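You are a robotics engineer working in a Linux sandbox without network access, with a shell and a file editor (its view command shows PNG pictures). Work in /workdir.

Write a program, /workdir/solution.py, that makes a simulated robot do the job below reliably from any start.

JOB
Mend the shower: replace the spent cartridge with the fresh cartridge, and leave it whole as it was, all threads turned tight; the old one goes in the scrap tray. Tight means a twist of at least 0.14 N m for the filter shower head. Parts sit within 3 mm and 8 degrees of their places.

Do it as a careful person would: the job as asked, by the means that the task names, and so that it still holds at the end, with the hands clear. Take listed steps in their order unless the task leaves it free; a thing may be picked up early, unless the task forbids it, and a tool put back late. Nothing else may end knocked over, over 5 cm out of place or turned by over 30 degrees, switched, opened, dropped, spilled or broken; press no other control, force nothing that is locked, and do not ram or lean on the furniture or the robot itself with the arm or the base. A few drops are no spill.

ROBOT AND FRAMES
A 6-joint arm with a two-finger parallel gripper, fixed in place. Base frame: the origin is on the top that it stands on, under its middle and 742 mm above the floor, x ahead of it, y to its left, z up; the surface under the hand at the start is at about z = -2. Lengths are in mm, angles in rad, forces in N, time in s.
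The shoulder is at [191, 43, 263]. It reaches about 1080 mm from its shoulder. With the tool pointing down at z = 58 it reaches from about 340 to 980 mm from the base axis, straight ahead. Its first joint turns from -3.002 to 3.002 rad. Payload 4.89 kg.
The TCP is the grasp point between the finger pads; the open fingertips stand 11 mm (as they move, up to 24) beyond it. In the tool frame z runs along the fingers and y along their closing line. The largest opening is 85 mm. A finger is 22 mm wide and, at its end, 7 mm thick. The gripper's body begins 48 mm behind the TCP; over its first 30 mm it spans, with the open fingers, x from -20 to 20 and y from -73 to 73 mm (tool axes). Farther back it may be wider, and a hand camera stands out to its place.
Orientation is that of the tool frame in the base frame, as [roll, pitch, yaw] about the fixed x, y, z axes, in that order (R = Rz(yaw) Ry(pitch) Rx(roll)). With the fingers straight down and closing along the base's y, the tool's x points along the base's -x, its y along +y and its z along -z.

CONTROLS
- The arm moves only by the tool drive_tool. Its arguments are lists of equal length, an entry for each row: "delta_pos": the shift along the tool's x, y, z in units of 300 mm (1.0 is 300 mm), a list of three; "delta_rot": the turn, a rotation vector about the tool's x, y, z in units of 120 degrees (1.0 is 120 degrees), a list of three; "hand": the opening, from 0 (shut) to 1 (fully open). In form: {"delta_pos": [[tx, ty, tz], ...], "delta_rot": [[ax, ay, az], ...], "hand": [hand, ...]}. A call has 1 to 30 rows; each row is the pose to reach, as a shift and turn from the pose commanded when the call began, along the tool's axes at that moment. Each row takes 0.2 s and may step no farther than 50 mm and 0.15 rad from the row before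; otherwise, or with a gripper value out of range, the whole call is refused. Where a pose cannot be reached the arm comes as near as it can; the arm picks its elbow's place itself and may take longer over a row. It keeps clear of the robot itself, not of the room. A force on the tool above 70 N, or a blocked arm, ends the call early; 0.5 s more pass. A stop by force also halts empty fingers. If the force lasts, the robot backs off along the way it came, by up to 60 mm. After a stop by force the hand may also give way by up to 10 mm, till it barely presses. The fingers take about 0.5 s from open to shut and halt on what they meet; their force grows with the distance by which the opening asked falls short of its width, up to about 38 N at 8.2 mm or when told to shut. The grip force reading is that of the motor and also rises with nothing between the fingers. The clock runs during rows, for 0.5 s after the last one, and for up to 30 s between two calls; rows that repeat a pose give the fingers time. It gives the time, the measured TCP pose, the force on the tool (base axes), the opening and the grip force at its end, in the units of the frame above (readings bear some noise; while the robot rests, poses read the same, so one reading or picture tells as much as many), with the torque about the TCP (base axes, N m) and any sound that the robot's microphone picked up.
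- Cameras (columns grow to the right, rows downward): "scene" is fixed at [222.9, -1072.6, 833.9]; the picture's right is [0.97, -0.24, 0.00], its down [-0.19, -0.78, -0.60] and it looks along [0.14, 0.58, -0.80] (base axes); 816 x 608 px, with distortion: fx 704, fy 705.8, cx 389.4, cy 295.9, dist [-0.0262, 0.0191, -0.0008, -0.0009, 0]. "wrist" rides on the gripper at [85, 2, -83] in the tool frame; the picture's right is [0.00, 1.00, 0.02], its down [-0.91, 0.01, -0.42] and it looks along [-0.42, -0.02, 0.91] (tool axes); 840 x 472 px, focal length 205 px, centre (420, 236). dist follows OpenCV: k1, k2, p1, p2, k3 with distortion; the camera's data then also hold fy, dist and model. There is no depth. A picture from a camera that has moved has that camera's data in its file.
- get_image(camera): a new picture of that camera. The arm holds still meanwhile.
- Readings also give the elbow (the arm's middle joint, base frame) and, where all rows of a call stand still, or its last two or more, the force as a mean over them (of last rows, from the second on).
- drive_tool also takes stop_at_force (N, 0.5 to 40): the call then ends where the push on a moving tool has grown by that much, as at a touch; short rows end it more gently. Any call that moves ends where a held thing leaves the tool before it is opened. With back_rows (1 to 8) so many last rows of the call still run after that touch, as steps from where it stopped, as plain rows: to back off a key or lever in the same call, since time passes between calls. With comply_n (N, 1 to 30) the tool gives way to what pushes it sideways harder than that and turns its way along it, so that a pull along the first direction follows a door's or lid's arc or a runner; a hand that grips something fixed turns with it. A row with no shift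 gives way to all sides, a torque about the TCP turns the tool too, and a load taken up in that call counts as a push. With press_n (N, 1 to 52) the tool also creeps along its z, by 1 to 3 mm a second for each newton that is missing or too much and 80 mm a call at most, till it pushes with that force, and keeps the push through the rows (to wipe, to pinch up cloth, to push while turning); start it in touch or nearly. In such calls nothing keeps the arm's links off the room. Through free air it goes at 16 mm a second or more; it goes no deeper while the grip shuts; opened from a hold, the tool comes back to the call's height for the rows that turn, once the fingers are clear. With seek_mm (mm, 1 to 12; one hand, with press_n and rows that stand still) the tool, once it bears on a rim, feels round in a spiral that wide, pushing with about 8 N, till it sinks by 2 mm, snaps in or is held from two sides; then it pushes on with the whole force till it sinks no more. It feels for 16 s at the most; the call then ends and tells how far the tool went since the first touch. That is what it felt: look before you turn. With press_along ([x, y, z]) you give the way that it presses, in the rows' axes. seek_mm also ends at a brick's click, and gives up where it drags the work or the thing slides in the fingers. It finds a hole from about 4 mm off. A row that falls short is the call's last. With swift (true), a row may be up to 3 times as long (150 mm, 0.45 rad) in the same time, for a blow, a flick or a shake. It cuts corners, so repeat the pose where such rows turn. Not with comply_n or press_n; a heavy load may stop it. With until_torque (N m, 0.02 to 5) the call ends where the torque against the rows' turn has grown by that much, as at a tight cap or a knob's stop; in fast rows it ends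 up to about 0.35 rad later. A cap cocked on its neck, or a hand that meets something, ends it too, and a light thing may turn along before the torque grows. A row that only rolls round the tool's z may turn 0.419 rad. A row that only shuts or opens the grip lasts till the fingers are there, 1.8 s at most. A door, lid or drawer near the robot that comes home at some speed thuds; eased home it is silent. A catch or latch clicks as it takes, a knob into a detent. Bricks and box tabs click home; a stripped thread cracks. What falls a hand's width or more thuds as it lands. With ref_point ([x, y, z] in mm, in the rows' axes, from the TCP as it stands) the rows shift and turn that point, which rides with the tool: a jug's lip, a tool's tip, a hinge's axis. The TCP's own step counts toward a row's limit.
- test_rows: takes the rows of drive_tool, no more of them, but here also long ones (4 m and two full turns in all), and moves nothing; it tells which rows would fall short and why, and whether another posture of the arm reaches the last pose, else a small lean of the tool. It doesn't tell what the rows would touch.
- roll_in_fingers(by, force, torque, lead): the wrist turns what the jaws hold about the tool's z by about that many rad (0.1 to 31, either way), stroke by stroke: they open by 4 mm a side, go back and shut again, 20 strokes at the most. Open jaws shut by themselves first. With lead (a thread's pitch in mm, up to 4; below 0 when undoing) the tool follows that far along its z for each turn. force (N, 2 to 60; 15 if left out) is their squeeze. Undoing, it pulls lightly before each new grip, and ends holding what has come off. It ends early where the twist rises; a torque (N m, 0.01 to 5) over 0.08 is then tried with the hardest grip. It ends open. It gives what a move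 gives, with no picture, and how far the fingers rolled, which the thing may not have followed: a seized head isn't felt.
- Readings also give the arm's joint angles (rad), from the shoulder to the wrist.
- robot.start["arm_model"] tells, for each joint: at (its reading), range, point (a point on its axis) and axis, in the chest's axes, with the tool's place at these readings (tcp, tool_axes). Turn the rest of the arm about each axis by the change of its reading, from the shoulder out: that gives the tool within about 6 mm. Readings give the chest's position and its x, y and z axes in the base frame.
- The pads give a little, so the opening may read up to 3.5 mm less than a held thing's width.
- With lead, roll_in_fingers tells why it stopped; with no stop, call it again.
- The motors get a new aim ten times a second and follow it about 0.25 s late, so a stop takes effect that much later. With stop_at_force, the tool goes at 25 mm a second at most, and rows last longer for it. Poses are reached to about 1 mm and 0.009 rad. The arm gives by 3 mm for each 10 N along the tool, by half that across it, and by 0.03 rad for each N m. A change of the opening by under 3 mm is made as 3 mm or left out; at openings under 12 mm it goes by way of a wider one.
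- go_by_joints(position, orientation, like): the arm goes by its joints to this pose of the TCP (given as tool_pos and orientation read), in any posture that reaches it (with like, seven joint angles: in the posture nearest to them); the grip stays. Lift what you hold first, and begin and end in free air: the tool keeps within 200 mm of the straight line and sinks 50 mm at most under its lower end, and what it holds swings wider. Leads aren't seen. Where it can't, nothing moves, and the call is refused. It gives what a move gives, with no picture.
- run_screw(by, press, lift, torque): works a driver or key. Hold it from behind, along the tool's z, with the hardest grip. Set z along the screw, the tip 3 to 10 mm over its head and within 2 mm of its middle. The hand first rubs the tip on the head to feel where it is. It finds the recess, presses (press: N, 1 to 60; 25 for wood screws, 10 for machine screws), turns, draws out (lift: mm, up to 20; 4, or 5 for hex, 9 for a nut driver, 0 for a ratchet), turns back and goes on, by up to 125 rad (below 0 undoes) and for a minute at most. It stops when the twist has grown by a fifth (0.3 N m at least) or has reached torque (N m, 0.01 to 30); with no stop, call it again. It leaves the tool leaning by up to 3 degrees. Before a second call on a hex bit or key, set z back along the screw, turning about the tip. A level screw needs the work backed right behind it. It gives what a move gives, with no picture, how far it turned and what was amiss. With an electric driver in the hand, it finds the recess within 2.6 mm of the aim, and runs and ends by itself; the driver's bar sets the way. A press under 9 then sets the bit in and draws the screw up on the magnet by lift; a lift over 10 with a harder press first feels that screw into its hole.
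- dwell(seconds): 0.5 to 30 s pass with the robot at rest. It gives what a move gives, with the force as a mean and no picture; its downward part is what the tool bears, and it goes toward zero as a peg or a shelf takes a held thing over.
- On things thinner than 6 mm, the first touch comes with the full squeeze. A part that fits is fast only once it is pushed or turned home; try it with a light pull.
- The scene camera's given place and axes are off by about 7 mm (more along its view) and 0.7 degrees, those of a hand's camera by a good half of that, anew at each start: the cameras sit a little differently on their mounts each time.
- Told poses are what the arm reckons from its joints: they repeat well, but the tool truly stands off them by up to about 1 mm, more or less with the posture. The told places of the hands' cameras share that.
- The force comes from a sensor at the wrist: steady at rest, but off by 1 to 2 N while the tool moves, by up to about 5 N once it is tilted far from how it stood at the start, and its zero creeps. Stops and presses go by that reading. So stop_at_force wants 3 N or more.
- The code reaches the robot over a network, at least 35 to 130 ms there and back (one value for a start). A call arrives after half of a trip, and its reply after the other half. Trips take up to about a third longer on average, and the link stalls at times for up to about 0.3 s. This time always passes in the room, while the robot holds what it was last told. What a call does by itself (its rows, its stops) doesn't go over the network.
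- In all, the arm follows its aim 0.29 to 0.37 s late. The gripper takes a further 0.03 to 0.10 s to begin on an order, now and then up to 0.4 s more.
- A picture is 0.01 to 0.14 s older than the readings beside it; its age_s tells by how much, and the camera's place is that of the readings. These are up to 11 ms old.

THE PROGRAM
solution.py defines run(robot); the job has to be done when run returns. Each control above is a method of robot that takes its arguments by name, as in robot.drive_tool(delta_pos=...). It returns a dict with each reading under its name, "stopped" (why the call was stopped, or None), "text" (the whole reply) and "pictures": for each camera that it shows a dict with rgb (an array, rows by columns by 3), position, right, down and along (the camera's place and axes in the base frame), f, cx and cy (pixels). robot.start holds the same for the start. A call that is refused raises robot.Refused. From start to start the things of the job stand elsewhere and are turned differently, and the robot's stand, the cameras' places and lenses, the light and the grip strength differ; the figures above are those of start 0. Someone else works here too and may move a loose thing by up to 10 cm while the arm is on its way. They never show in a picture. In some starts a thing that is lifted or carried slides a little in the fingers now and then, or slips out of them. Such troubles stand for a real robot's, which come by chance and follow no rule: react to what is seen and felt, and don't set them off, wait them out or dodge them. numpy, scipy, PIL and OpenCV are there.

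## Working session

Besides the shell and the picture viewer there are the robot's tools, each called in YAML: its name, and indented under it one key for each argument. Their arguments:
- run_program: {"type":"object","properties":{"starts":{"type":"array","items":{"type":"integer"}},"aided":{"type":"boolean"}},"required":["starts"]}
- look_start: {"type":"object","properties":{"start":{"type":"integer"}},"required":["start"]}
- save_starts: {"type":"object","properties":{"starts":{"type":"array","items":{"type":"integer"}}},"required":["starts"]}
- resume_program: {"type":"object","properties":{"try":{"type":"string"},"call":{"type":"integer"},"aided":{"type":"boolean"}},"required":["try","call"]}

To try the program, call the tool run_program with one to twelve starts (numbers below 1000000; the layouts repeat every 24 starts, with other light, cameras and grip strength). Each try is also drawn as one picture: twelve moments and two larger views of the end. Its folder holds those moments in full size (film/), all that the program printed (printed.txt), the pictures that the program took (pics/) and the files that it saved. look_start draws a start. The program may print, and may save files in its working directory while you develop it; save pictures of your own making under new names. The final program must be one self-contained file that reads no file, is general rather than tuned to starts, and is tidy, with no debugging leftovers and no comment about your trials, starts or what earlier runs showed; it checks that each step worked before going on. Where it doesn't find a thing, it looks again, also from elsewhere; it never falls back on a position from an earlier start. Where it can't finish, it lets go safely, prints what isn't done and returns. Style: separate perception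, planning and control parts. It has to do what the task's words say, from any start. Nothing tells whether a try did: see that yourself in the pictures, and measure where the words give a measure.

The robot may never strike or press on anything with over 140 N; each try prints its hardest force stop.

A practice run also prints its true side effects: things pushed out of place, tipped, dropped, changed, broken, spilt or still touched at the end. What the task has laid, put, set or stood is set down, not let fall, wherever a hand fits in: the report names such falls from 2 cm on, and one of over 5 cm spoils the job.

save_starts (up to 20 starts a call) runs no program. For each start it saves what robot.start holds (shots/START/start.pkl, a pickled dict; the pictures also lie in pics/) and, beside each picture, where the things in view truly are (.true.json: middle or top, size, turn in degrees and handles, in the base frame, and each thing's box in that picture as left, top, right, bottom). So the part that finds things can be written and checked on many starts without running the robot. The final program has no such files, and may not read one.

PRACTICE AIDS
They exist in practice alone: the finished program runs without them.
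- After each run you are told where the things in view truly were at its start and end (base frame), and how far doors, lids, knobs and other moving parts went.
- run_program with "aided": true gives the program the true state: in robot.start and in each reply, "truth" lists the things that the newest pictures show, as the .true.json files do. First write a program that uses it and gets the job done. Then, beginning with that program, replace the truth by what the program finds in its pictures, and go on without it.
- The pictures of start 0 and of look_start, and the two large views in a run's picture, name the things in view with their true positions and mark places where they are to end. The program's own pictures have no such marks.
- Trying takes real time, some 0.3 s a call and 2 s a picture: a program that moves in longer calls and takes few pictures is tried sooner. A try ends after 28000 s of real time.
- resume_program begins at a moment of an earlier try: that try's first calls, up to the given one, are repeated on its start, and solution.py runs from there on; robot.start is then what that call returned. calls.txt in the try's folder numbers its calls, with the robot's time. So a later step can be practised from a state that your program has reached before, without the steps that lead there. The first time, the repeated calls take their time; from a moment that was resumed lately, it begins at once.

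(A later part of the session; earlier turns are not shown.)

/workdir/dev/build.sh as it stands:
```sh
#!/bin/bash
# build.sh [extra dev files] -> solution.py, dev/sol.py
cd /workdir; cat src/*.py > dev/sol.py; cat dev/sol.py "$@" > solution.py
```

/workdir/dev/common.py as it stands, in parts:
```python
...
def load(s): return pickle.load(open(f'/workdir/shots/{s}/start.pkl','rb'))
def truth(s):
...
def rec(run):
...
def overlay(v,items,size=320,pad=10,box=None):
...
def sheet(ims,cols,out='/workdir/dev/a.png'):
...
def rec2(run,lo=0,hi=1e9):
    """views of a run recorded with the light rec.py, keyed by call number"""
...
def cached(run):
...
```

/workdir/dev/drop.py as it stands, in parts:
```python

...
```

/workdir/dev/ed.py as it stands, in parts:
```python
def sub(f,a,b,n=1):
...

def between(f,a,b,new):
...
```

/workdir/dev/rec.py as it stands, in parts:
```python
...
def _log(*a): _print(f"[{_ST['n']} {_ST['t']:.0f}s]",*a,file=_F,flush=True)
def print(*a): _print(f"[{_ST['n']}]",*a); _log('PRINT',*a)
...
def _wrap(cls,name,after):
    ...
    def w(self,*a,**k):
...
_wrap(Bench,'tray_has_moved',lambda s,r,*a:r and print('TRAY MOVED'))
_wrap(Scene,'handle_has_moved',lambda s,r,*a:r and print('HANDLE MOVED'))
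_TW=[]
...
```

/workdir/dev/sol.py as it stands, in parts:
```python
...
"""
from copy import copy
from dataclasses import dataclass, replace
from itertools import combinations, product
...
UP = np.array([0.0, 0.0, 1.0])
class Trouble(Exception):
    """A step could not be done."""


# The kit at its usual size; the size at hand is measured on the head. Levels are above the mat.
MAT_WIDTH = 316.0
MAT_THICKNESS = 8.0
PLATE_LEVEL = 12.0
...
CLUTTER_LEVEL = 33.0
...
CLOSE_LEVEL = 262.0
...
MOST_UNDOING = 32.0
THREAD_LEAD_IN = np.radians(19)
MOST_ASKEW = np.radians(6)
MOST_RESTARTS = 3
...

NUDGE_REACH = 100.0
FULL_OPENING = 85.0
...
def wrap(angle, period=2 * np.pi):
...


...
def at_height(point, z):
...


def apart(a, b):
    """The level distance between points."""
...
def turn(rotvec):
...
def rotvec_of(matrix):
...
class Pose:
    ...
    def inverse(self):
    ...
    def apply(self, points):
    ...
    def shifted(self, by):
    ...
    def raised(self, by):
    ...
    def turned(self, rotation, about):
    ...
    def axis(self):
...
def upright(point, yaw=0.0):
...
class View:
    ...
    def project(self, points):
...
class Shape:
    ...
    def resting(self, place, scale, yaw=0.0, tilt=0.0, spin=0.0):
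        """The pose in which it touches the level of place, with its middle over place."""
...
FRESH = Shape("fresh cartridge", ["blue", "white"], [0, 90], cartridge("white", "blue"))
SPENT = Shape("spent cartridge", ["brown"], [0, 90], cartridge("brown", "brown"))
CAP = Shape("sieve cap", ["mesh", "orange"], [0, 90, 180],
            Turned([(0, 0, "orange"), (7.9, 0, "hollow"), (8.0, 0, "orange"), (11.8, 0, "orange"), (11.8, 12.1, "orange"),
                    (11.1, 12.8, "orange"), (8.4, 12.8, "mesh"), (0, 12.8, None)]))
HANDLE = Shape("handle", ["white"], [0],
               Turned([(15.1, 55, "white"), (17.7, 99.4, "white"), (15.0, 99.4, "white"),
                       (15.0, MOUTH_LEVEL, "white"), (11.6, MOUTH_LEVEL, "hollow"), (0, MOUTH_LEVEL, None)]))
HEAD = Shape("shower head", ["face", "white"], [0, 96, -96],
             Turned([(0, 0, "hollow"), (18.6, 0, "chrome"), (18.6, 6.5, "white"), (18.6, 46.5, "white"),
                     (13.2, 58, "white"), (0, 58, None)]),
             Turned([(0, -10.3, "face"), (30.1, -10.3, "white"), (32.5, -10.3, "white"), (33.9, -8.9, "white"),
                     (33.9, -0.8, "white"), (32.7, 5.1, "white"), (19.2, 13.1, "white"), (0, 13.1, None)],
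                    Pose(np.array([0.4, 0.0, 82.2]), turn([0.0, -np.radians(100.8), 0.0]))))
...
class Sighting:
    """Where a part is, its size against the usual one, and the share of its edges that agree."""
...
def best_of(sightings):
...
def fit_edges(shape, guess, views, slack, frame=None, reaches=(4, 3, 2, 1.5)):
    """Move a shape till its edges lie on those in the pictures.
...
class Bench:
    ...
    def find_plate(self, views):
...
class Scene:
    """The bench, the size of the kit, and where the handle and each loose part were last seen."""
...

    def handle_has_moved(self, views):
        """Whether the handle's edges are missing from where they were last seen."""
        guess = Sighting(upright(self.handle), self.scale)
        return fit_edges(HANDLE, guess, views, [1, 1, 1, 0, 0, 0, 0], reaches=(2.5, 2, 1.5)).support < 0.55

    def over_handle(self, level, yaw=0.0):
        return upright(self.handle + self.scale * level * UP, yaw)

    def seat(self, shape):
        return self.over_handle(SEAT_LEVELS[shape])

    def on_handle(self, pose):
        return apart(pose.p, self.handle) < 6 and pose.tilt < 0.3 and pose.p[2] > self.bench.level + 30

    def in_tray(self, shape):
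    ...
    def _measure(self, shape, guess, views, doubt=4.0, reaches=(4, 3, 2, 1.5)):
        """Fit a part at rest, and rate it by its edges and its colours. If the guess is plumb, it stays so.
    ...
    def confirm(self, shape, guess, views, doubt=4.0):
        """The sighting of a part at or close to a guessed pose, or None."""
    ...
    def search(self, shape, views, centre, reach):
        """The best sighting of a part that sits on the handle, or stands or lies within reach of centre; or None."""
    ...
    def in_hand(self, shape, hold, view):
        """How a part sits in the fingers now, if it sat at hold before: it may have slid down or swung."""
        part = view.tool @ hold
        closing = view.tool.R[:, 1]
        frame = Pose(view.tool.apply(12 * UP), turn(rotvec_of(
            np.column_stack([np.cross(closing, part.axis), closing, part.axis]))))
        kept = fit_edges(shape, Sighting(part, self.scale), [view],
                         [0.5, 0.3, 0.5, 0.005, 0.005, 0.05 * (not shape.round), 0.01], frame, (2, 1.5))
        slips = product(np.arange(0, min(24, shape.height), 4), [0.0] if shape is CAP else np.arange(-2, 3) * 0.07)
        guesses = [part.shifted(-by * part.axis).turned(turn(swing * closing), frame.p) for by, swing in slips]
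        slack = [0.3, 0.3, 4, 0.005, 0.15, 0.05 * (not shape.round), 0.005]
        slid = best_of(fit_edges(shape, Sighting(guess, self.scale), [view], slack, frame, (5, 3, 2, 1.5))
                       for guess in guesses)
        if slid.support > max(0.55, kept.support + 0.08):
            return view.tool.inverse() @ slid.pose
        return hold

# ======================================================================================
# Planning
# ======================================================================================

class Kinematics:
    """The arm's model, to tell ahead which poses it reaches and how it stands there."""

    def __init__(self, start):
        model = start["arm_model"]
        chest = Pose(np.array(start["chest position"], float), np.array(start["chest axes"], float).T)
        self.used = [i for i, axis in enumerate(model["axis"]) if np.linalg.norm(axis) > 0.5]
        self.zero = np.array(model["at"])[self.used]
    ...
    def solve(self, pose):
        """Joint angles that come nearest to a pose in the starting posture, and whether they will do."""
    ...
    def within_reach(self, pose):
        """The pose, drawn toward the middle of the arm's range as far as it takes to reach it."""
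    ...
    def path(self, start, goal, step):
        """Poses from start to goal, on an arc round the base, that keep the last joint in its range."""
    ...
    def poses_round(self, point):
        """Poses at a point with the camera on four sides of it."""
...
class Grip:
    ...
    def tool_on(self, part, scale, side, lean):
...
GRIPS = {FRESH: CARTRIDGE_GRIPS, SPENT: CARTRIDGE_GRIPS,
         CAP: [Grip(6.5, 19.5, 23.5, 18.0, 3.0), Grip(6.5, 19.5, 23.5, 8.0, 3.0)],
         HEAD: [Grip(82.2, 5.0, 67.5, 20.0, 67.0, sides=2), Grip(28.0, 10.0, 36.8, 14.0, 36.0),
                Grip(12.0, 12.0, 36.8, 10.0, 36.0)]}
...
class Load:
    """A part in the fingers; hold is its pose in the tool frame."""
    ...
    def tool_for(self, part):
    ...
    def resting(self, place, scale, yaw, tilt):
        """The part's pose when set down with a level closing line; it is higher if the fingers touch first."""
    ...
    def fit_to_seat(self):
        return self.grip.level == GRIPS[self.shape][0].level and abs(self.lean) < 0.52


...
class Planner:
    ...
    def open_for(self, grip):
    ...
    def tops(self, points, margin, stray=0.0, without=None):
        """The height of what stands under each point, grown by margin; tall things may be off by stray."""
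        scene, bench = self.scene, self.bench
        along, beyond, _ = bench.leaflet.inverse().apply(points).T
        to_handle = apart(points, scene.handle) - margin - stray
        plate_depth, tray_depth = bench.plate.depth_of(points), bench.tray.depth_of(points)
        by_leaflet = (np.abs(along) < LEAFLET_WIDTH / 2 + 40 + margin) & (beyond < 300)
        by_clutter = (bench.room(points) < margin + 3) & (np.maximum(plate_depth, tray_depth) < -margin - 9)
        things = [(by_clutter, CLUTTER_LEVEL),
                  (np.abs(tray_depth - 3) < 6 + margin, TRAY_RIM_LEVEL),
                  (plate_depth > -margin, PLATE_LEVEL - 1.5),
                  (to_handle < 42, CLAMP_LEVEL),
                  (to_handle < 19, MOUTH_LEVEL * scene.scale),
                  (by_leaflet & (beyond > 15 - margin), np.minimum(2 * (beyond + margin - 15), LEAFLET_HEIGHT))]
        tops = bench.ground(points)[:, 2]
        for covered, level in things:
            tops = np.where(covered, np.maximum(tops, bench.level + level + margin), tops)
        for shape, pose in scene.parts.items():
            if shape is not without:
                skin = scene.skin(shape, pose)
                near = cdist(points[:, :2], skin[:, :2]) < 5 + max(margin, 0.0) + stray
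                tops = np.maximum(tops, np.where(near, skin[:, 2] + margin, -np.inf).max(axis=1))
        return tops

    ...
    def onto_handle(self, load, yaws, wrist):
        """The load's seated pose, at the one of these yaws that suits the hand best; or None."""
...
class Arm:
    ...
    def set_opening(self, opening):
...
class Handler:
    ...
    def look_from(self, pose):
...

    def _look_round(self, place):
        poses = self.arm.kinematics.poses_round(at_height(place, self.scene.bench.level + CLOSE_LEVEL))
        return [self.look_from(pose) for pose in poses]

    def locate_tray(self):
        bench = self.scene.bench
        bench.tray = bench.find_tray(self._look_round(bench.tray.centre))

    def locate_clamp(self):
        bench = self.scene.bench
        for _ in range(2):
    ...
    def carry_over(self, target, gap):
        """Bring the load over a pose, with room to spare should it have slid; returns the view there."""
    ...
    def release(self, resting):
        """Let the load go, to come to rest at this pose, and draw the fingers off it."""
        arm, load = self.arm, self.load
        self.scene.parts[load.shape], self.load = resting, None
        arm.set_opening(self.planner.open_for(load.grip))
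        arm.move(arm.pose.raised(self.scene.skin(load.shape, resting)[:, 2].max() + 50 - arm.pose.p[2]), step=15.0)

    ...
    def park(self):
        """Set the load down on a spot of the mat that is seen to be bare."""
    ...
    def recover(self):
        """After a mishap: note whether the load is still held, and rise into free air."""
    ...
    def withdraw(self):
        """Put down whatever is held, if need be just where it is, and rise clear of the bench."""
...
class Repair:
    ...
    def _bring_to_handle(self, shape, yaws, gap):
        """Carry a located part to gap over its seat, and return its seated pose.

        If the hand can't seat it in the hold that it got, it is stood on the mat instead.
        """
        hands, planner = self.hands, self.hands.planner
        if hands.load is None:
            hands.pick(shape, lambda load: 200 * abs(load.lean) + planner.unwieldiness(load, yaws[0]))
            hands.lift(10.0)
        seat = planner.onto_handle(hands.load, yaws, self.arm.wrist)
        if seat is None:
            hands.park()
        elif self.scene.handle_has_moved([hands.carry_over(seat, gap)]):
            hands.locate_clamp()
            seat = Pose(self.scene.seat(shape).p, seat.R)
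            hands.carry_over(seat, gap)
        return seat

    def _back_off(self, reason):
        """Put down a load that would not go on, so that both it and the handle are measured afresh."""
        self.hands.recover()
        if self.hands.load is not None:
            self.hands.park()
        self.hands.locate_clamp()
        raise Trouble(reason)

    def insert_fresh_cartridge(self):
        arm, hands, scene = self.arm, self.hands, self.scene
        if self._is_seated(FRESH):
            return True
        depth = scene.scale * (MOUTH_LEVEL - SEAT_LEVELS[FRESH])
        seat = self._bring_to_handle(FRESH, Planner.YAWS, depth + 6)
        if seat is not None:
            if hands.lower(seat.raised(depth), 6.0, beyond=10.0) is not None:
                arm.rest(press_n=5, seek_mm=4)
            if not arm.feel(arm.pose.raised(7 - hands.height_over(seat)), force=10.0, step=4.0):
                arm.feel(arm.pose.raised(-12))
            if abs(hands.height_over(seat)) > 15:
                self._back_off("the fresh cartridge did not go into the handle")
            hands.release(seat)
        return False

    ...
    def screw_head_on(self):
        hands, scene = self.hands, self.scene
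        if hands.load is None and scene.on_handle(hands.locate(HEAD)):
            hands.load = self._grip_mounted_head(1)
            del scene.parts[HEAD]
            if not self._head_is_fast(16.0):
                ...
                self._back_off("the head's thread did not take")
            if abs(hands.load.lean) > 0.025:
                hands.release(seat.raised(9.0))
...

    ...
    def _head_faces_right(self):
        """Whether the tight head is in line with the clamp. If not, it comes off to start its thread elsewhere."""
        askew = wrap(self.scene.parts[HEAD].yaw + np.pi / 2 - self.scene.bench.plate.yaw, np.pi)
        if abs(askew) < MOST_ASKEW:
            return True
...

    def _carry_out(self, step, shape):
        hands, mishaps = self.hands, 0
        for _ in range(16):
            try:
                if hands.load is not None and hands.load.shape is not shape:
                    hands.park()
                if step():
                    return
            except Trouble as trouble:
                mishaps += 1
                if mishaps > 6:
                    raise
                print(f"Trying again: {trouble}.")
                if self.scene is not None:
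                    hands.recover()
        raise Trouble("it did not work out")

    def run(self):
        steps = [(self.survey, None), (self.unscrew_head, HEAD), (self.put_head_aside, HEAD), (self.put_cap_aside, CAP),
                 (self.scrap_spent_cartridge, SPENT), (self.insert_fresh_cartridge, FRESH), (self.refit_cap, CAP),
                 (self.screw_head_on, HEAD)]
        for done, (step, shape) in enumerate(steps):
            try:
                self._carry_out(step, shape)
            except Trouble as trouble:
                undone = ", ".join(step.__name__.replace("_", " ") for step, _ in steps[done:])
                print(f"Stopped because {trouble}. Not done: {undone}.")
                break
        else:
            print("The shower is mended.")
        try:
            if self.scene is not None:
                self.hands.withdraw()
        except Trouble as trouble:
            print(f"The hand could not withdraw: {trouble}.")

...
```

```bash
cd /workdir && cp -r src dev/src_v4 && cat > /tmp/e1.py <<'E'
import sys; sys.path.insert(0,'dev')
from ed import *
P='src/55_plan.py'; H='src/75_hands.py'; J='src/90_job.py'; S='src/40_scene.py'; C='src/05_const.py'
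between(S,'        slips = product(np.arange(0, min(24',None,'''        slack = [0.3, 0.3, 4, 0.005, 0.15, 0.05 * (not shape.round), 0.005]

        def best_slip(slides, swings):
            guesses = (part.shifted(-slide * part.axis).turned(turn(swing * closing), frame.p)
                       for slide, swing in product(slides, swings))
            return best_of(fit_edges(shape, Sighting(guess, self.scale), [view], slack, frame, (5, 3, 2, 1.5))
                           for guess in guesses)

        slid = best_slip(np.arange(0, min(24, shape.height), 4), [0.0] if shape is CAP else 0.07 * np.arange(-2, 3))
        if max(kept.support, slid.support) < 0.66:
            swung = best_slip([0.0, 6.0], 0.1 * np.arange(-12, 13))
            slid = swung if swung.support > slid.support + 0.08 else slid
        if slid.support > max(0.55, kept.support + 0.08):
            return view.tool.inverse() @ slid.pose
        return hold


''')
between(S,'    def handle_has_moved(self, views):','    def over_handle(','''    def handle_has_moved(self, views):
        """Whether the handle's edges are missing from where they were last seen."""
        guess = Sighting(upright(self.handle), self.scale)
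        return fit_edges(HANDLE, guess, views, [1, 1, 1, 0, 0, 0, 0], reaches=(2.5, 2, 1.5)).support < 0.55

    def stack_has_changed(self, views):
        """Whether the topmost part on the handle, or else the bare handle, is missing from its last place."""
        for shape in (CAP, FRESH):
            if shape in self.parts and self.on_handle(self.parts[shape]):
                seen = self.confirm(shape, self.parts[shape], views, doubt=2.0)
                return seen is None or apart(seen.pose.p, self.handle) > 2.0
        return self.handle_has_moved(views)

''')
sub(P,'''                  (by_leaflet & (beyond''','''                  (beyond > 100 - margin, CLUTTER_LEVEL - bench.level),
                  (by_leaflet & (beyond''')
sub(P,'''"""The height of what stands under each point, grown by margin; tall things may be off by stray."""''','''"""The height of what stands under each point, grown by margin; tall things may be off by stray.

        Behind the leaflet there may be the top that the robot stands on.
        """''')
sub(P,'abs(self.lean) < 0.52','abs(self.lean) < 0.36')
sub(H,'''    def _look_round(self, place):
        poses = self.arm.kinematics.poses_round(at_height(place, self.scene.bench.level + CLOSE_LEVEL))
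        return [self.look_from(pose) for pose in poses]
''','''    def look_under(self, pose):
        """A view of what is under a pose of the tool, from so far beside it that no load hides it."""
        aside = upright([-45.0 * (self.load is not None), 0.0, 0.0])
        return self.look_from(self.arm.kinematics.within_reach(pose @ aside))

    def look_round(self, place):
        poses = self.arm.kinematics.poses_round(at_height(place, self.scene.bench.level + CLOSE_LEVEL))
        return [self.look_under(pose) for pose in poses]
''')
sub(H,'self._look_round(','self.look_round(',9)
sub(H,'arm.set_opening(self.planner.open_for(load.grip))','arm.set_opening(self.planner.open_for(GRIPS[load.shape][0] if resting.tilt < 0.3 else load.grip))')
between(J,'        seat = planner.onto_handle(hands.load, yaws, self.arm.wrist)','    def insert_fresh_cartridge','''        seat = planner.onto_handle(hands.load, yaws, self.arm.wrist)
        if seat is not None:
            view = hands.look_under(hands.load.tool_for(seat.raised(gap + 16)))
            if scene.stack_has_changed([view]) and scene.stack_has_changed(hands.look_round(scene.handle)):
                self._back_off("the handle is not as it was left")
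            if hands.load.fit_to_seat:
                hands.carry_over(seat, gap)
                return seat
        hands.park()
        return None

    def _back_off(self, reason):
        """Put down a load that would not go on, so that the handle and what sits on it are measured afresh."""
        hands = self.hands
        hands.recover()
        if hands.load is None:
            raise Trouble(reason)
        hands.park()
        hands.locate_clamp()
        raise Setback(reason)

''')
sub(J,'hands, planner = self.hands, self.hands.planner\n','hands, scene, planner = self.hands, self.scene, self.hands.planner\n')
sub(J,'''        askew = wrap(self.scene.parts[HEAD].yaw + np.pi / 2 - self.scene.bench.plate.yaw, np.pi)
''','''        bench = self.scene.bench
        with suppress(Trouble):
            bench.plate = bench.find_plate(self.hands.look_round(self.scene.handle))
        askew = wrap(self.scene.parts[HEAD].yaw + np.pi / 2 - bench.plate.yaw, np.pi)
''')
between(J,'    def _carry_out(self, step, shape):','        try:\n            if self.scene is not None:\n                self.hands.withdraw()','''    def _carry_out(self, step, shape):
        hands = self.hands
        if hands.load is not None and hands.load.shape is not shape:
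            hands.park()
        if not any(step() for _ in range(10)):
            raise Trouble("it did not work out")

    def _work_through(self, steps):
        """Take the steps off the list as they are done. After a mishap, try again."""
        done, mishaps = [], Counter()
        while steps:
            try:
                self._carry_out(*steps[0])
                done.append(steps.pop(0))
            except Trouble as trouble:
                mishaps[steps[0]] += 1
                if mishaps[steps[0]] > MOST_MISHAPS:
                    raise
                print(f"Trying again: {trouble}.")
                if isinstance(trouble, Setback):
                    steps.insert(0, done.pop())
                if self.scene is not None:
                    self.hands.recover()

    def run(self):
        steps = [(self.survey, None), (self.unscrew_head, HEAD), (self.put_head_aside, HEAD), (self.put_cap_aside, CAP),
                 (self.scrap_spent_cartridge, SPENT), (self.insert_fresh_cartridge, FRESH), (self.refit_cap, CAP),
                 (self.screw_head_on, HEAD)]
        try:
            self._work_through(steps)
            print("The shower is mended.")
        except Trouble as trouble:
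            undone = ", ".join(step.__name__.replace("_", " ") for step, _ in steps)
            print(f"Stopped because {trouble}. Not done: {undone}.")
''')
sub('src/00_head.py','from copy import copy\n','from collections import Counter\nfrom contextlib import suppress\nfrom copy import copy\n')
sub('src/00_head.py','''    """A step could not be done."""
''','''    """A step could not be done."""


class Setback(Trouble):
    """A step could not be done, and the one before it has to be checked again."""
''')
sub(C,'np.radians(19)','np.radians(20)'); sub(C,'MOST_ASKEW = np.radians(6)','MOST_ASKEW = np.radians(5.5)')
sub(C,'NUDGE_REACH =','MOST_MISHAPS = 7\nNUDGE_REACH =')
sub('dev/rec.py',"_wrap(Scene,'handle_has_moved',lambda s,r,*a:r and print('HANDLE MOVED'))","_wrap(Scene,'handle_has_moved',lambda s,r,*a:r and _log('HANDLE MOVED'))\n_wrap(Scene,'stack_has_changed',lambda s,r,v:(r and print('STACK CHANGED',len(v)),_log('  stack',*[(lambda m:'%s %.2f %.1f'%(sh.name[:5],m.support,apart(m.pose.p,s.handle)))(s._measure(sh,s.parts[sh],v,2.0)) for sh in (CAP,FRESH) if sh in s.parts and s.on_handle(s.parts[sh])][:1],'h %.2f'%fit_edges(HANDLE,Sighting(upright(s.handle),s.scale),v,[1,1,1,0,0,0,0],reaches=(2.5,2,1.5)).support)))")
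E
python /tmp/e1.py && dev/build.sh && cat > dev/t67.py <<'E'
from common import *
from sol import *
import time
s=cached('031_start67').scene; g=GRIPS[HEAD][0]
V=rec2('031_start67',372,540)
for n,v in V.items():
    t=v.truth.get('filter shower head')
    if 60<v.opening<75 and t and np.pi-v.tool.tilt<.05:
        face=abs(wrap(v.tool.yaw+np.pi/2-np.radians(t['yaw'])))<1.5
        h=g.tool_on(upright(np.zeros(3)),s.scale,0 if face else np.pi,0).inverse(); t0=time.time()
        r=s.in_hand(HEAD,h,v); print(n,t['tilt'],'%.0f'%np.degrees(Load(HEAD,g,r).lean),(v.tool@r).apply(58.2*s.scale*UP)-t['centre'],'%.1fs'%(time.time()-t0))
E
python dev/t67.py
```

```text
374 4 -0 [ 0.23  0.73 -0.64] 1.9s
387 4 -0 [ 1.59  0.25 -0.84] 2.0s
415 32 -31 [-0.36 -0.59  2.91] 1.9s
431 61 -59 [-2.8  -3.68  5.51] 2.3s
478 30 -0 [-12.79  -2.51   7.16] 2.1s
481 30 28 [1.87 1.58 3.  ] 1.7s
483 30 29 [ 2.19 -1.96  2.  ] 1.6s
486 30 -0 [-9.39  9.33  7.36] 2.1s
488 30 -0 [-8.24 -9.48  7.16] 2.1s
491 30 -0 [-13.05  -2.84   7.16] 2.0s
494 30 17 [ 4.33  2.95 -5.04] 2.2s
496 32 -0 [  9.58 -10.16   5.36] 2.0s
499 32 -0 [-8.81 10.27  5.26] 2.3s
501 32 -0 [-10.42  -9.67   5.96] 2.0s
```

```bash
cd /workdir && cat > dev/t67.py <<'E'
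from common import *
from sol import *
import time
s=cached('031_start67').scene; g=GRIPS[HEAD][0]; ims=[]
V=rec2('031_start67',372,540)
for n in (374,387,478,499):
    v=V[n]; t=v.truth.get('filter shower head')
    face=abs(wrap(v.tool.yaw+np.pi/2-np.radians(t['yaw'])))<1.5
    h=g.tool_on(upright(np.zeros(3)),s.scale,0 if face else np.pi,0).inverse(); part=v.tool@h; closing=v.tool.R[:,1]
    frame=Pose(v.tool.apply(5*UP),turn(rotvec_of(np.column_stack([np.cross(closing,part.axis),closing,part.axis]))))
    kept=fit_edges(HEAD,Sighting(part,s.scale),[v],[0.5,0.3,0.5,0.005,0.005,0.05,0.01],frame,(2,1.5))
    R=[]
    for sl in ([0.3,0.3,4,0.005,0.15,0.05,0.005],[3,0.3,4,0.03,0.15,0.05,0.005]):
        b=best_of(fit_edges(HEAD,Sighting(part.turned(turn(a*closing),frame.p).shifted(-by*part.axis),s.scale),[v],sl,frame,(5,3,2,1.5)) for by in (-3,3) for a in .1*np.arange(-12,13))
        r=v.tool.inverse()@b.pose; R.append(b); print(n,t['tilt'],'kept %.2f sup %.2f lean %.1f side %.1f'%(kept.support,b.support,np.degrees(Load(HEAD,g,r).lean),np.degrees(r.axis[1])),b.pose.apply(58.2*s.scale*UP)-t['centre'],r.apply(82.2*s.scale*UP))
    ims.append(overlay(v,[(HEAD,kept),(HEAD,R[1])],size=260))
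sheet(ims,4)
E
python dev/t67.py
```

```text
374 4 kept 0.46 sup 0.47 lean 0.0 side -0.1 [0.28 0.86 0.5 ] [ 0.05 -0.13  3.87]
374 4 kept 0.46 sup 0.74 lean -0.2 side -3.6 [ 0.99 -0.46  1.06] [ 0.59 -0.21  3.35]
387 4 kept 0.35 sup 0.46 lean -4.3 side -0.1 [0.31 1.67 1.02] [-0.08 -0.13  3.21]
387 4 kept 0.35 sup 0.70 lean -0.2 side -2.9 [0.08 0.05 1.77] [-0.83 -0.04  2.43]
478 30 kept 0.30 sup 0.55 lean 28.3 side -0.5 [-0.98 -0.3   4.31] [ 0.39 -0.08 10.73]
478 30 kept 0.30 sup 0.58 lean 27.9 side -0.5 [-0.65 -0.22  4.78] [ 0.89 -0.11 10.18]
499 32 kept 0.23 sup 0.48 lean 38.7 side -1.7 [ 1.84 -0.72  6.36] [-0.03 -0.11  9.26]
499 32 kept 0.23 sup 0.49 lean 38.5 side -1.7 [ 1.87 -0.76  6.41] [ 0.08 -0.1   9.16]
```

View /workdir/dev/a.png

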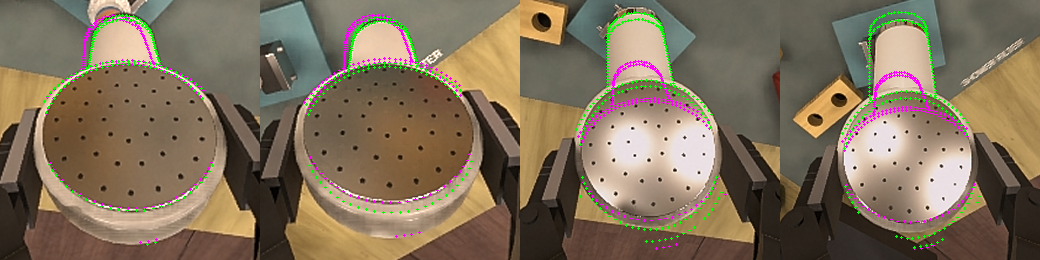

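```bash
cd /workdir && cat > /tmp/e1.py <<'E'
import sys; sys.path.insert(0,'dev')
from ed import *
P='src/55_plan.py'; H='src/75_hands.py'; J='src/90_job.py'; S='src/40_scene.py'; C='src/05_const.py'
sub(S,'slack = [0.3, 0.3, 4, 0.005, 0.15, 0.05 * (not shape.round), 0.005]','slack = [0.3, 0.3, 4, 0.005 if shape.round else 0.03, 0.15, 0.05 * (not shape.round), 0.005]')
sub(S,'''        if slid.support > max(0.55, kept.support + 0.08):''','''        if slid.support > np.clip(0.55, kept.support + 0.08, kept.support + 0.2):''')
sub(S,'best_slip([0.0, 6.0], 0.1','best_slip([-3.0, 3.0, 9.0], 0.1')
sub(J,'if abs(hands.load.lean) > 0.025:','if hands.load.hold.tilt < np.pi - 0.025:')
E
python /tmp/e1.py && dev/build.sh && cat > dev/tin.py <<'E'
from common import *
from sol import *
import re,os
out={}; sc=Scene.__new__(Scene)
for d in sorted(glob.glob('/workdir/runs/03[01]_start*'))[int(sys.argv[1])::2]:
    sc.scale=s=float(re.search(r'survey scale (\S+)',open(d+'/trace.txt').read()).group(1)); run=d.split('/')[-1]
    for r in pickle.load(open(d+'/rec.pkl','rb')):
        if not ('carry_over' in r['tag'] or (run.endswith('67') and 60<r['opening']<75)): continue
        n=r['n']; v=rec2(run,n,n)[n]
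        if np.pi-v.tool.tilt>0.03: continue
        for sh,key,mid in ((HEAD,'filter shower head',58.2),(FRESH,'fresh cartridge',43.5),(CAP,'sieve cap',6.3)):
            t=v.truth.get(key)
            if not t or np.linalg.norm(t['centre']-v.tool.p)>62 or abs(v.opening-GRIPS[sh][0].width*s)>3: continue
            face=abs(wrap(v.tool.yaw+np.pi/2-np.radians(t['yaw'])))<1.5
            h=GRIPS[sh][0].tool_on(upright(np.zeros(3)),s,0 if face else np.pi,0).inverse(); q=sc.in_hand(sh,h,v)
            tl=180-np.degrees(q.tilt); e=(v.tool@q).apply(mid*s*UP)-t['centre']
            if abs(tl-t['tilt'])>1.3 or t['tilt']>1 or np.abs(e).max()>2.5: print(run[9:],n,key[-5:],t['tilt'],'%.1f'%tl,e.round(1))
            else: out.setdefault(key,[]).append(np.linalg.norm((q.p-h.p)[:2]))
for k,o in out.items(): print(k,len(o),np.percentile(o,[50,90,100]))
E
(python dev/tin.py 0 >/tmp/o1 & python dev/tin.py 1 >/tmp/o2; wait; cat /tmp/o1 /tmp/o2)
```

```text
25 135  head 5 4.1 [-0.7 -0.6 -0.2]
67 235 ridge 90 35.9 [  8.2  -0.  -25.9]
67 237 ridge 90 36.2 [  3.1   2.7 -28.3]
67 240 ridge 90 36.3 [ -5.   -9.4 -20.2]
67 242 ridge 90 36.2 [ -7.7   8.3 -18.9]
67 374  head 4 4.3 [ 0.9 -0.4 -0.4]
67 387  head 4 3.8 [ 0.6 -0.   0.3]
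67 415  head 32 31.1 [ 1.  -0.3  1.1]
67 431  head 61 60.2 [-0.9 -1.7  2.8]
67 478  head 30 30.9 [ 0.6  0.  -0.5]
67 481  head 30 30.1 [ 0.4 -0.1 -0.2]
67 483  head 30 30.5 [ 0.4 -0.4 -0.8]
67 486  head 30 30.4 [ 0.4 -0.2 -0.1]
67 488  head 30 30.6 [ 1.   0.4 -0.3]
67 491  head 30 30.5 [ 0.4 -0.5 -0.5]
67 494  head 30 30.3 [ 0.6 -0.4 -0.3]
67 496  head 32 27.6 [ 1.2 -1.1 -1.2]
67 499  head 32 27.4 [-0.7  0.8 -1.6]
67 501  head 32 28.4 [-0.8 -1.5 -0.8]
filter shower head 21 [0.   0.62 1.69]
sieve cap 24 [0.   0.   0.44]
fresh cartridge 12 [0.   0.   1.54]
66 349 e cap 0 1.4 [ 0.2 -0.  -0.2]
filter shower head 25 [0.   0.5  0.88]
sieve cap 21 [0.   0.   0.37]
fresh cartridge 11 [0. 0. 0.]
```

```bash
cd /workdir && dev/build.sh dev/rec.py dev/drop.py
```

```text
(no output)
```

run_program:
  starts: [46,67,69,74,75,77,78,85,86,89]
  aided: true

```text
start 46: the program ran to its end; ended at 735 s after 399 calls; force stops 0; side effects: none; picture: runs/033_start46/film.png
truly, at the start (base frame, mm): clamped shower handle middle [314.0, -452.0, 56.0], turned -95.0 degrees; fresh cartridge middle [295.0, -327.0, 45.0], turned 77.0 degrees; filter shower head middle [314.0, -452.0, 159.0], turned -95.0 degrees; scrap tray top [338.0, -674.0, 5.0], turned 8.0 degrees; shower kit board middle [339.0, -444.0, 12.0], turned -83.0 degrees; shower filter leaflet middle [635.0, -449.0, 126.0], turned -84.0 degrees
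truly, at the end (base frame, mm): clamped shower handle middle [313.0, -453.0, 56.0], turned -95.0 degrees; filter shower head middle [313.0, -453.0, 159.0], turned -96.0 degrees; spent cartridge middle [340.0, -683.0, 16.0], turned -81.0 degrees; scrap tray top [338.0, -674.0, 5.0], turned 8.0 degrees; shower kit board middle [339.0, -444.0, 12.0], turned -83.0 degrees; scrap tray middle [338.0, -674.0, 16.0], turned 8.0 degrees; shower filter leaflet middle [635.0, -449.0, 126.0], turned -84.0 degrees
[195] Trying again: injected drop in insert_fresh_cartridge.
[269] Trying again: injected drop in screw_head_on.
[398] The shower is mended.

start 67: the program ran to its end; ended at 668 s after 315 calls; force stops 0; side effects: sh head was dropped, not set down; picture: runs/033_start67/film.png
truly, at the start (base frame, mm): clamped shower handle middle [224.0, -464.0, 61.0], turned -123.0 degrees; fresh cartridge middle [280.0, -315.0, 50.0], turned -139.0 degrees; filter shower head middle [224.0, -464.0, 166.0], turned -123.0 degrees; scrap tray top [161.0, -788.0, 9.0], turned 121.0 degrees; scrap tray middle [161.0, -788.0, 19.0], turned 121.0 degrees
truly, at the end (base frame, mm): clamped shower handle middle [223.0, -465.0, 61.0], turned -123.0 degrees; fresh cartridge middle [272.0, -343.0, 17.0], turned -17.0 degrees; sieve cap middle [294.0, -597.0, 12.0], turned -123.0 degrees; filter shower head middle [153.0, -635.0, 23.0], turned 149.0 degrees; spent cartridge middle [150.0, -764.0, 21.0], turned -74.0 degrees; scrap tray top [162.0, -784.0, 9.0], turned 124.0 degrees; blue pyjama top middle [277.0, -25.0, 30.0], its own corners (two of the hem, then the upper outer ends) [[296.0, -126.0, 1.0], [311.0, -35.0, -1.0], [357.0, 33.0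, 2.0], [178.0, -47.0, -1.0]], the middle of its top edge [249.0, 73.0, 8.0], 23% lying open; shower kit board middle [230.0, -565.0, 16.0], turned -97.0 degrees
[124] Trying again: injected drop in put_head_aside.
[200] Trying again: injected drop in insert_fresh_cartridge.
[222] Trying again: a move fell short.
[237] Trying again: a move fell short.
[252] Trying again: a move fell short.
[267] Trying again: a move fell short.
[282] Trying again: a move fell short.
[297] Trying again: a move fell short.
[312] Stopped because a move fell short. Not done: insert fresh cartridge, refit cap, screw head on.

start 69: the program ran to its end; ended at 827 s after 430 calls; force stops 0; side effects: none; picture: runs/033_start69/film.png
truly, at the start (base frame, mm): clamped shower handle middle [880.0, 146.0, -48.0], turned 112.0 degrees; fresh cartridge middle [955.0, -52.0, -59.0], turned 59.0 degrees; filter shower head middle [880.0, 146.0, 56.0], turned 112.0 degrees; scrap tray top [877.0, 404.0, -99.0], turned 138.0 degrees
truly, at the end (base frame, mm): clamped shower handle middle [880.0, 146.0, -48.0], turned 112.0 degrees; filter shower head middle [880.0, 146.0, 56.0], turned 110.0 degrees; spent cartridge middle [862.0, 395.0, -87.0], turned 33.0 degrees; scrap tray top [877.0, 404.0, -99.0], turned 138.0 degrees; shower kit board middle [916.0, 165.0, -92.0], turned 104.0 degrees; shower filter leaflet middle [638.0, 129.0, 22.0], turned 103.0 degrees; scrap tray middle [877.0, 404.0, -87.0], turned 138.0 degrees
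[166] Trying again: injected drop in put_head_aside.
[429] The shower is mended.

start 74: the program ran to its end; ended at 1082 s after 535 calls; force stops 0; side effects: none; picture: runs/033_start74/film.png
truly, at the start (base frame, mm): clamped shower handle middle [935.0, 80.0, -47.0], turned 75.0 degrees; fresh cartridge middle [940.0, -182.0, -58.0], turned 49.0 degrees; filter shower head middle [935.0, 80.0, 62.0], turned -64.0 degrees; scrap tray top [932.0, 321.0, -99.0], turned 139.0 degrees; brown hand towel middle [300.0, 16.0, 2.0], its own corners [[416.0, 277.0, 2.0], [104.0, 219.0, 2.0], [187.0, -236.0, 2.0], [499.0, -177.0, 2.0]], 100% lying open; shower filter leaflet middle [653.0, 26.0, 22.0], turned 98.0 degrees
truly, at the end (base frame, mm): clamped shower handle middle [935.0, 80.0, -47.0], turned 75.0 degrees; filter shower head middle [935.0, 80.0, 60.0], turned 79.0 degrees; spent cartridge middle [916.0, 318.0, -87.0], turned -146.0 degrees; scrap tray top [932.0, 321.0, -99.0], turned 139.0 degrees; shower kit board middle [928.0, 64.0, -92.0], turned 99.0 degrees; shower filter leaflet middle [653.0, 26.0, 22.0], turned 98.0 degrees; scrap tray middle [932.0, 321.0, -87.0], turned 139.0 degrees
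[105] Trying again: injected drop in put_cap_aside.
[160] Trying again: injected drop in insert_fresh_cartridge.
[284] Trying again: a move was cut short (stopped in row 21: the held thing left the tool; the commanded pose is now the measured one).
[378] Trying again: the head sat loose on the handle.
[426] Trying again: the head's thread did not take.
[534] The shower is mended.

start 75: the program ran to its end; ended at 703 s after 315 calls; force stops 0; side effects: sh sieve was dropped, not set down; picture: runs/033_start75/film.png
truly, at the start (base frame, mm): clamped shower handle middle [203.0, -469.0, 56.0], turned -92.0 degrees; fresh cartridge middle [341.0, -284.0, 45.0], turned -90.0 degrees; filter shower head middle [203.0, -469.0, 164.0], turned 177.0 degrees; scrap tray top [233.0, -746.0, 5.0], turned -19.0 degrees
truly, at the end (base frame, mm): clamped shower handle middle [203.0, -469.0, 56.0], turned -92.0 degrees; fresh cartridge middle [204.0, -470.0, 93.0], turned -104.0 degrees; sieve cap middle [241.0, -458.0, 21.0], turned -99.0 degrees; filter shower head middle [284.0, -612.0, 60.0], turned 151.0 degrees; spent cartridge middle [239.0, -732.0, 17.0], turned -94.0 degrees; scrap tray top [233.0, -746.0, 5.0], turned -19.0 degrees; shower kit board middle [285.0, -514.0, 12.0], turned -90.0 degrees; shower filter leaflet middle [576.0, -510.0, 126.0], turned -92.0 degrees
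[105] Trying again: injected drop in put_cap_aside.
[158] Trying again: injected drop in insert_fresh_cartridge.
[209] Trying again: the fingers met something on their way round the sieve cap.
[225] Trying again: the fingers met something on their way round the sieve cap.
[241] Trying again: the fingers met something on their way round the sieve cap.
[257] Trying again: the fingers met something on their way round the sieve cap.
[273] Trying again: the fingers met something on their way round the sieve cap.
[288] Trying again: the fingers met something on their way round the sieve cap.
[303] Trying again: the fingers met something on their way round the sieve cap.
[313] Stopped because the hand could not get at the sieve cap. Not done: refit cap, screw head on.

start 77: the program ran to its end; ended at 920 s after 453 calls; force stops 0; side effects: none; picture: runs/033_start77/film.png
truly, at the start (base frame, mm): clamped shower handle middle [277.0, -503.0, 56.0], turned -85.0 degrees; fresh cartridge middle [371.0, -235.0, 45.0], turned 177.0 degrees; filter shower head middle [277.0, -503.0, 162.0], turned 44.0 degrees; scrap tray top [350.0, -728.0, 5.0], turned 8.0 degrees; shower filter leaflet middle [630.0, -379.0, 126.0], turned -79.0 degrees; shower kit board middle [345.0, -480.0, 12.0], turned -84.0 degrees
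truly, at the end (base frame, mm): clamped shower handle middle [278.0, -503.0, 56.0], turned -85.0 degrees; filter shower head middle [278.0, -503.0, 161.0], turned -82.0 degrees; spent cartridge middle [346.0, -715.0, 17.0], turned -68.0 degrees; scrap tray top [352.0, -729.0, 5.0], turned 7.0 degrees; shower kit board middle [345.0, -480.0, 12.0], turned -84.0 degrees; scrap tray middle [352.0, -729.0, 15.0], turned 7.0 degrees
truly, parts that move: sun milk flip cap turns from 0 (shut) to 150 (open) degrees: -0 at the start, -0 to -0 on the way, -0 at the end
[111] Trying again: injected drop in put_head_aside.
[214] Trying again: injected drop in refit_cap.
[345] Trying again: the head sat loose on the handle.
[452] The shower is mended.

start 78: the program ran to its end; ended at 769 s after 390 calls; force stops 0; side effects: none; picture: runs/033_start78/film.png
truly, at the start (base frame, mm): clamped shower handle middle [432.0, -98.0, 60.0], turned -44.0 degrees; fresh cartridge middle [394.0, 74.0, 48.0], turned 173.0 degrees; filter shower head middle [432.0, -98.0, 168.0], turned 101.0 degrees; scrap tray top [632.0, -347.0, 7.0], turned 113.0 degrees
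truly, at the end (base frame, mm): clamped shower handle middle [432.0, -98.0, 60.0], turned -44.0 degrees; filter shower head middle [432.0, -98.0, 167.0], turned -45.0 degrees; spent cartridge middle [629.0, -346.0, 19.0], turned -158.0 degrees; scrap tray top [632.0, -347.0, 7.0], turned 113.0 degrees; shower kit board middle [518.0, -142.0, 14.0], turned -51.0 degrees; shower filter leaflet middle [726.0, 54.0, 128.0], turned -49.0 degrees
[97] Trying again: injected drop in put_head_aside.
[256] Trying again: a move was cut short (stopped in row 5: the held thing left the tool; the commanded pose is now the measured one).
[389] The shower is mended.

start 85: the program ran to its end; ended at 615 s after 308 calls; force stops 0; side effects: sh sieve was dropped, not set down; picture: runs/033_start85/film.png
truly, at the start (base frame, mm): clamped shower handle middle [876.0, 1.0, -50.0], turned 120.0 degrees; fresh cartridge middle [934.0, -138.0, -61.0], turned -175.0 degrees; filter shower head middle [876.0, 1.0, 61.0], turned 128.0 degrees; scrap tray top [956.0, 210.0, -102.0], turned -122.0 degrees; shower filter leaflet middle [644.0, -39.0, 19.0], turned 93.0 degrees; brown hand towel middle [300.0, -16.0, -1.0], its own corners [[441.0, 233.0, -1.0], [125.0, 205.0, -1.0], [163.0, -255.0, -1.0], [480.0, -227.0, -1.0]], 100% lying open
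truly, at the end (base frame, mm): clamped shower handle middle [876.0, 1.0, -50.0], turned 120.0 degrees; fresh cartridge middle [876.0, 1.0, -12.0], turned -162.0 degrees; sieve cap middle [865.0, 117.0, -100.0], turned 121.0 degrees; filter shower head middle [827.0, 134.0, -46.0], turned -135.0 degrees; spent cartridge middle [958.0, 215.0, -90.0], turned -2.0 degrees; scrap tray top [956.0, 210.0, -102.0], turned -122.0 degrees; scrap tray middle [956.0, 210.0, -91.0], turned -122.0 degrees; shower filter leaflet middle [644.0, -39.0, 19.0], turned 93.0 degrees; shower kit board middle [926.0, -25.0, -95.0], turned 93.0 degrees
[122] Trying again: injected drop in put_cap_aside.
[199] Trying again: injected drop in refit_cap.
[220] Trying again: the sieve cap is no longer where it was.
[234] Trying again: the sieve cap is no longer where it was.
[248] Trying again: the sieve cap is no longer where it was.
[262] Trying again: the sieve cap is no longer where it was.
[276] Trying again: the sieve cap is no longer where it was.
[290] Trying again: the sieve cap is no longer where it was.
[304] Stopped because the sieve cap is no longer where it was. Not done: refit cap, screw head on.

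start 86: the program ran to its end; ended at 2750 s after 823 calls; force stops 0; side effects: sh spent on the floor; sh spent was dropped, not set down; picture: runs/033_start86/film.png
truly, at the start (base frame, mm): clamped shower handle middle [310.0, -372.0, 54.0], turned -56.0 degrees; fresh cartridge middle [325.0, -241.0, 43.0], turned -149.0 degrees; filter shower head middle [310.0, -372.0, 161.0], turned 129.0 degrees; scrap tray top [374.0, -695.0, 3.0], turned -97.0 degrees; shower filter leaflet middle [663.0, -386.0, 124.0], turned -82.0 degrees
truly, at the end (base frame, mm): clamped shower handle middle [310.0, -371.0, 54.0], turned -56.0 degrees; fresh cartridge middle [325.0, -241.0, 43.0], turned -149.0 degrees; sieve cap middle [433.0, -320.0, 5.0], turned -56.0 degrees; filter shower head middle [402.0, -481.0, 58.0], turned 165.0 degrees; spent cartridge middle [-741.0, -466.0, -737.0], turned 97.0 degrees; scrap tray top [374.0, -695.0, 3.0], turned -97.0 degrees; scrap tray middle [374.0, -695.0, 13.0], turned -97.0 degrees
truly, parts that move: sun milk flip cap turns from 0 (shut) to 150 (open) degrees: -0 at the start, -0 to -0 on the way, -0 at the end
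[184] Trying again: injected drop in scrap_spent_cartridge.
[276] Trying again: the spent cartridge is not seen anywhere.
[367] Trying again: the spent cartridge is not seen anywhere.
[458] Trying again: the spent cartridge is not seen anywhere.
[549] Trying again: the spent cartridge is not seen anywhere.
[640] Trying again: the spent cartridge is not seen anywhere.
[731] Trying again: the spent cartridge is not seen anywhere.
[822] Stopped because the spent cartridge is not seen anywhere. Not done: scrap spent cartridge, insert fresh cartridge, refit cap, screw head on.

start 89: the program ran to its end; ended at 837 s after 419 calls; force stops 0; side effects: none; picture: runs/033_start89/film.png
truly, at the start (base frame, mm): clamped shower handle middle [901.0, 42.0, -54.0], turned 126.0 degrees; fresh cartridge middle [925.0, -224.0, -65.0], turned -55.0 degrees; filter shower head middle [901.0, 42.0, 49.0], turned 126.0 degrees; scrap tray top [957.0, 253.0, -104.0], turned 137.0 degrees; brown hand towel middle [303.0, 25.0, -3.0], its own corners [[430.0, 281.0, -2.0], [116.0, 236.0, -2.0], [180.0, -221.0, -2.0], [494.0, -176.0, -2.0]], 100% lying open; shower filter leaflet middle [639.0, 75.0, 17.0], turned 97.0 degrees
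truly, at the end (base frame, mm): clamped shower handle middle [901.0, 41.0, -54.0], turned 124.0 degrees; filter shower head middle [901.0, 41.0, 49.0], turned 124.0 degrees; spent cartridge middle [949.0, 241.0, -93.0], turned 31.0 degrees; scrap tray top [958.0, 253.0, -104.0], turned 137.0 degrees; shower kit board middle [922.0, 22.0, -98.0], turned 95.0 degrees; shower filter leaflet middle [638.0, 75.0, 17.0], turned 97.0 degrees; scrap tray middle [958.0, 253.0, -92.0], turned 137.0 degrees
[140] Trying again: injected drop in put_head_aside.
[246] Trying again: injected drop in refit_cap.
[418] The shower is mended.
```

```bash
cd /workdir; dev/build.sh; grep -B7 "sat loose" runs/033_start7[47]/trace.txt | cut -d- -f2- | sed 's/; the commanded pose is now the measured one//' | cut -c1-150; grep "sieve" runs/033_start75/trace.txt | grep find | cut -c1-130 | tail -8 | sed -n '1p;2p;5p;8p'; grep -h " stack" runs/033_start*/trace.txt | cut -d']' -f2 | awk '{print $2,$3,$4}' | sort | tr '\n' ';' ; cat > dev/tga.py <<'E'
from common import *
from sol import *
import re
ims=[]
for run,lo,hi,key in (('033_start75',195,260,'cap'),('033_start85',210,222,'cap')):
    V=[v for v in rec2(run,lo,hi).values()]; k=cached(run).kinematics
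    for v in V:
        if 'reach_round' not in v.tag: continue
        c=[x for w in V for k_,x in w.truth.items() if 'sieve' in k_ and 'goal' not in k_][0]['centre']; p=v.project(np.array(c)); print(v.tool.p,v.tool.axis,v.opening)
        ims.append(overlay(v,[],size=210,box=[p-80,p+80]))
sheet(ims,5)
v=[v for v in rec2('033_start67',215,240).values()][-1]; print(v.tag,v.tool.p,v.tool.axis,cached('033_start67').kinematics.solve(v.tool))
E
python dev/tga.py; grep -A1 "extra.*reach" runs/033_start67/trace.txt | head -2 | cut -c1-250
```

```text
[335 687s]   SLID shower head [4.4 0.8 2.7] err [ 0.3  0.3 -2.4] tilt 3/3 dyaw 0.4 before err [1.5 0.1 0.4] tilt 0/3 dyaw 3.3
[335 687s]   stack sieve 1.41 0.3 h 0.50
[342 702s]   lower shower head -1.7 [ 0.   0.4 -1.7] [-0.8, 1.0, 1.1] err [ 0.3  0.2 -1.5] tilt 0/0 dyaw 0.4
[345 712s] STOP stopped in row 2: it sank and bears again, or is held from two sides [934.2, 80.9, 98.3] [-0.1, 0.9, 1.2] 69.5
[345 712s]    extra {'the tool went since the first touch': [0.5, -0.2, -2.5]}
[352 724s]   find shower head 2 [934.8  80.4   7.1] moved [-0.8 -0.5 -2. ] tilt 0 sup 1.12 err [0.8 0.4 0.1] tilt 0/0 dyaw 0.5
[367 754s]   lower shower head -0.2 [-0.  -0.2 -0.2] [-0.6, 0.4, 1.1] err [0.1 0.3 0.3] tilt 0/1 dyaw 0.3
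runs/033_start74/trace.txt:[378 778s] PRINT Trying again: the head sat loose on the handle.
-
[304 631s]   SLID shower head [ 3.3 -2.  -0.2] err [-0.8  0.6 -0.1] tilt 3/3 dyaw -1.0 before err [-0.1  0.1 -0.2] tilt 0/3 dyaw -4.5
[304 631s]   stack sieve 1.39 0.0 h 0.57
[311 646s]   lower shower head -2.7 [-0.2  0.3 -2.7] [-0.5, -0.4, -2.0] err [-1.1  0.5  0.4] tilt 0/0 dyaw -0.4
[314 655s] STOP stopped in row 2: it sank and bears again, or is held from two sides [276.2, -502.3, 199.4] [-1.5, -0.1, 0.8] 68.2
[314 655s]    extra {'the tool went since the first touch': [0.0, 0.1, 0.0]}
[321 667s]   find shower head 2 [ 277.1 -502.1  110.6] moved [-0.1  0.7 -2.7] tilt 0 sup 1.04 err [-0.9 -0.1  0.4] tilt 0/0 dyaw 0.9
[334 696s]   lower shower head -1.7 [-0.4  0.  -1.7] [-0.2, -0.1, 1.0] err [-0.5 -0.2  0.8] tilt 0/0 dyaw -0.0
runs/033_start77/trace.txt:[345 721s] PRINT Trying again: the head sat loose on the handle.
[203 424s]   find sieve cap 2 [ 240.4 -458.3   14.2] moved [-0.3 -0.1  0.2] tilt 0 sup 1.40 err [-0.6 -0.3 -0.3] tilt 0/0
[219 465s]   find sieve cap 2 [ 240.5 -458.3   14. ] moved [ 0.1  0.1 -0.2] tilt 0 sup 1.40 err [-0.5 -0.3 -0.5] tilt 0/0
[267 583s]   find sieve cap 2 [ 240.4 -458.1   14.4] moved [-0.1  0.2  0.7] tilt 0 sup 1.41 err [-0.6 -0.1 -0. ] tilt 0/0
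[313 693s]   find sieve cap 2 [ 240.4 -458.3   13.6] moved [-0.3 -0.  -1. ] tilt 0 sup 1.41 err [-0.6 -0.3 -0.9] tilt 0/0
fresh 1.11 0.6;fresh 1.12 0.1;fresh 1.20 0.2;fresh 1.23 0.2;fresh 1.24 0.0;fresh 1.26 0.3;h 0.73 ;h 0.86 ;h 0.88 ;h 0.88 ;h 0.88 ;h 0.89 ;h 0.91 ;h 0.94 ;sieve 1.32 0.1;sieve 1.35 0.1;sieve 1.36 0.1;sieve 1.38 0.2;sieve 1.38 0.6;sieve 1.39 0.0;sieve 1.41 0.3;sieve 1.44 0.4;sieve 1.45 0.2;[ 255.9 -453.4   61.1] [-0.78 -0.26 -0.57] 42.1
[ 256.  -453.2   60.9] [-0.78 -0.26 -0.57] 42.1
[ 255.8 -453.    61.7] [-0.78 -0.26 -0.57] 41.8
[ 256.1 -453.6   60.5] [-0.78 -0.26 -0.57] 42.5
[868.9 114.8 -57.5] [-0.15  0.05 -0.99] 42.5
pick/reach_round/look [ 285.7 -302.5   63.4] [-0.26 -0.74 -0.62] (array([-0.85,  0.89,  2.59,  4.02,  2.32, -2.35]), np.True_)
[222 455s]    extra {'out of reach, approached as far as the arm can': "row 4 (row 4: the arm would meet the robot's body; short by 6.0 mm and 0.0 rad)"}
[222 455s] PRINT Trying again: a move fell short.
```

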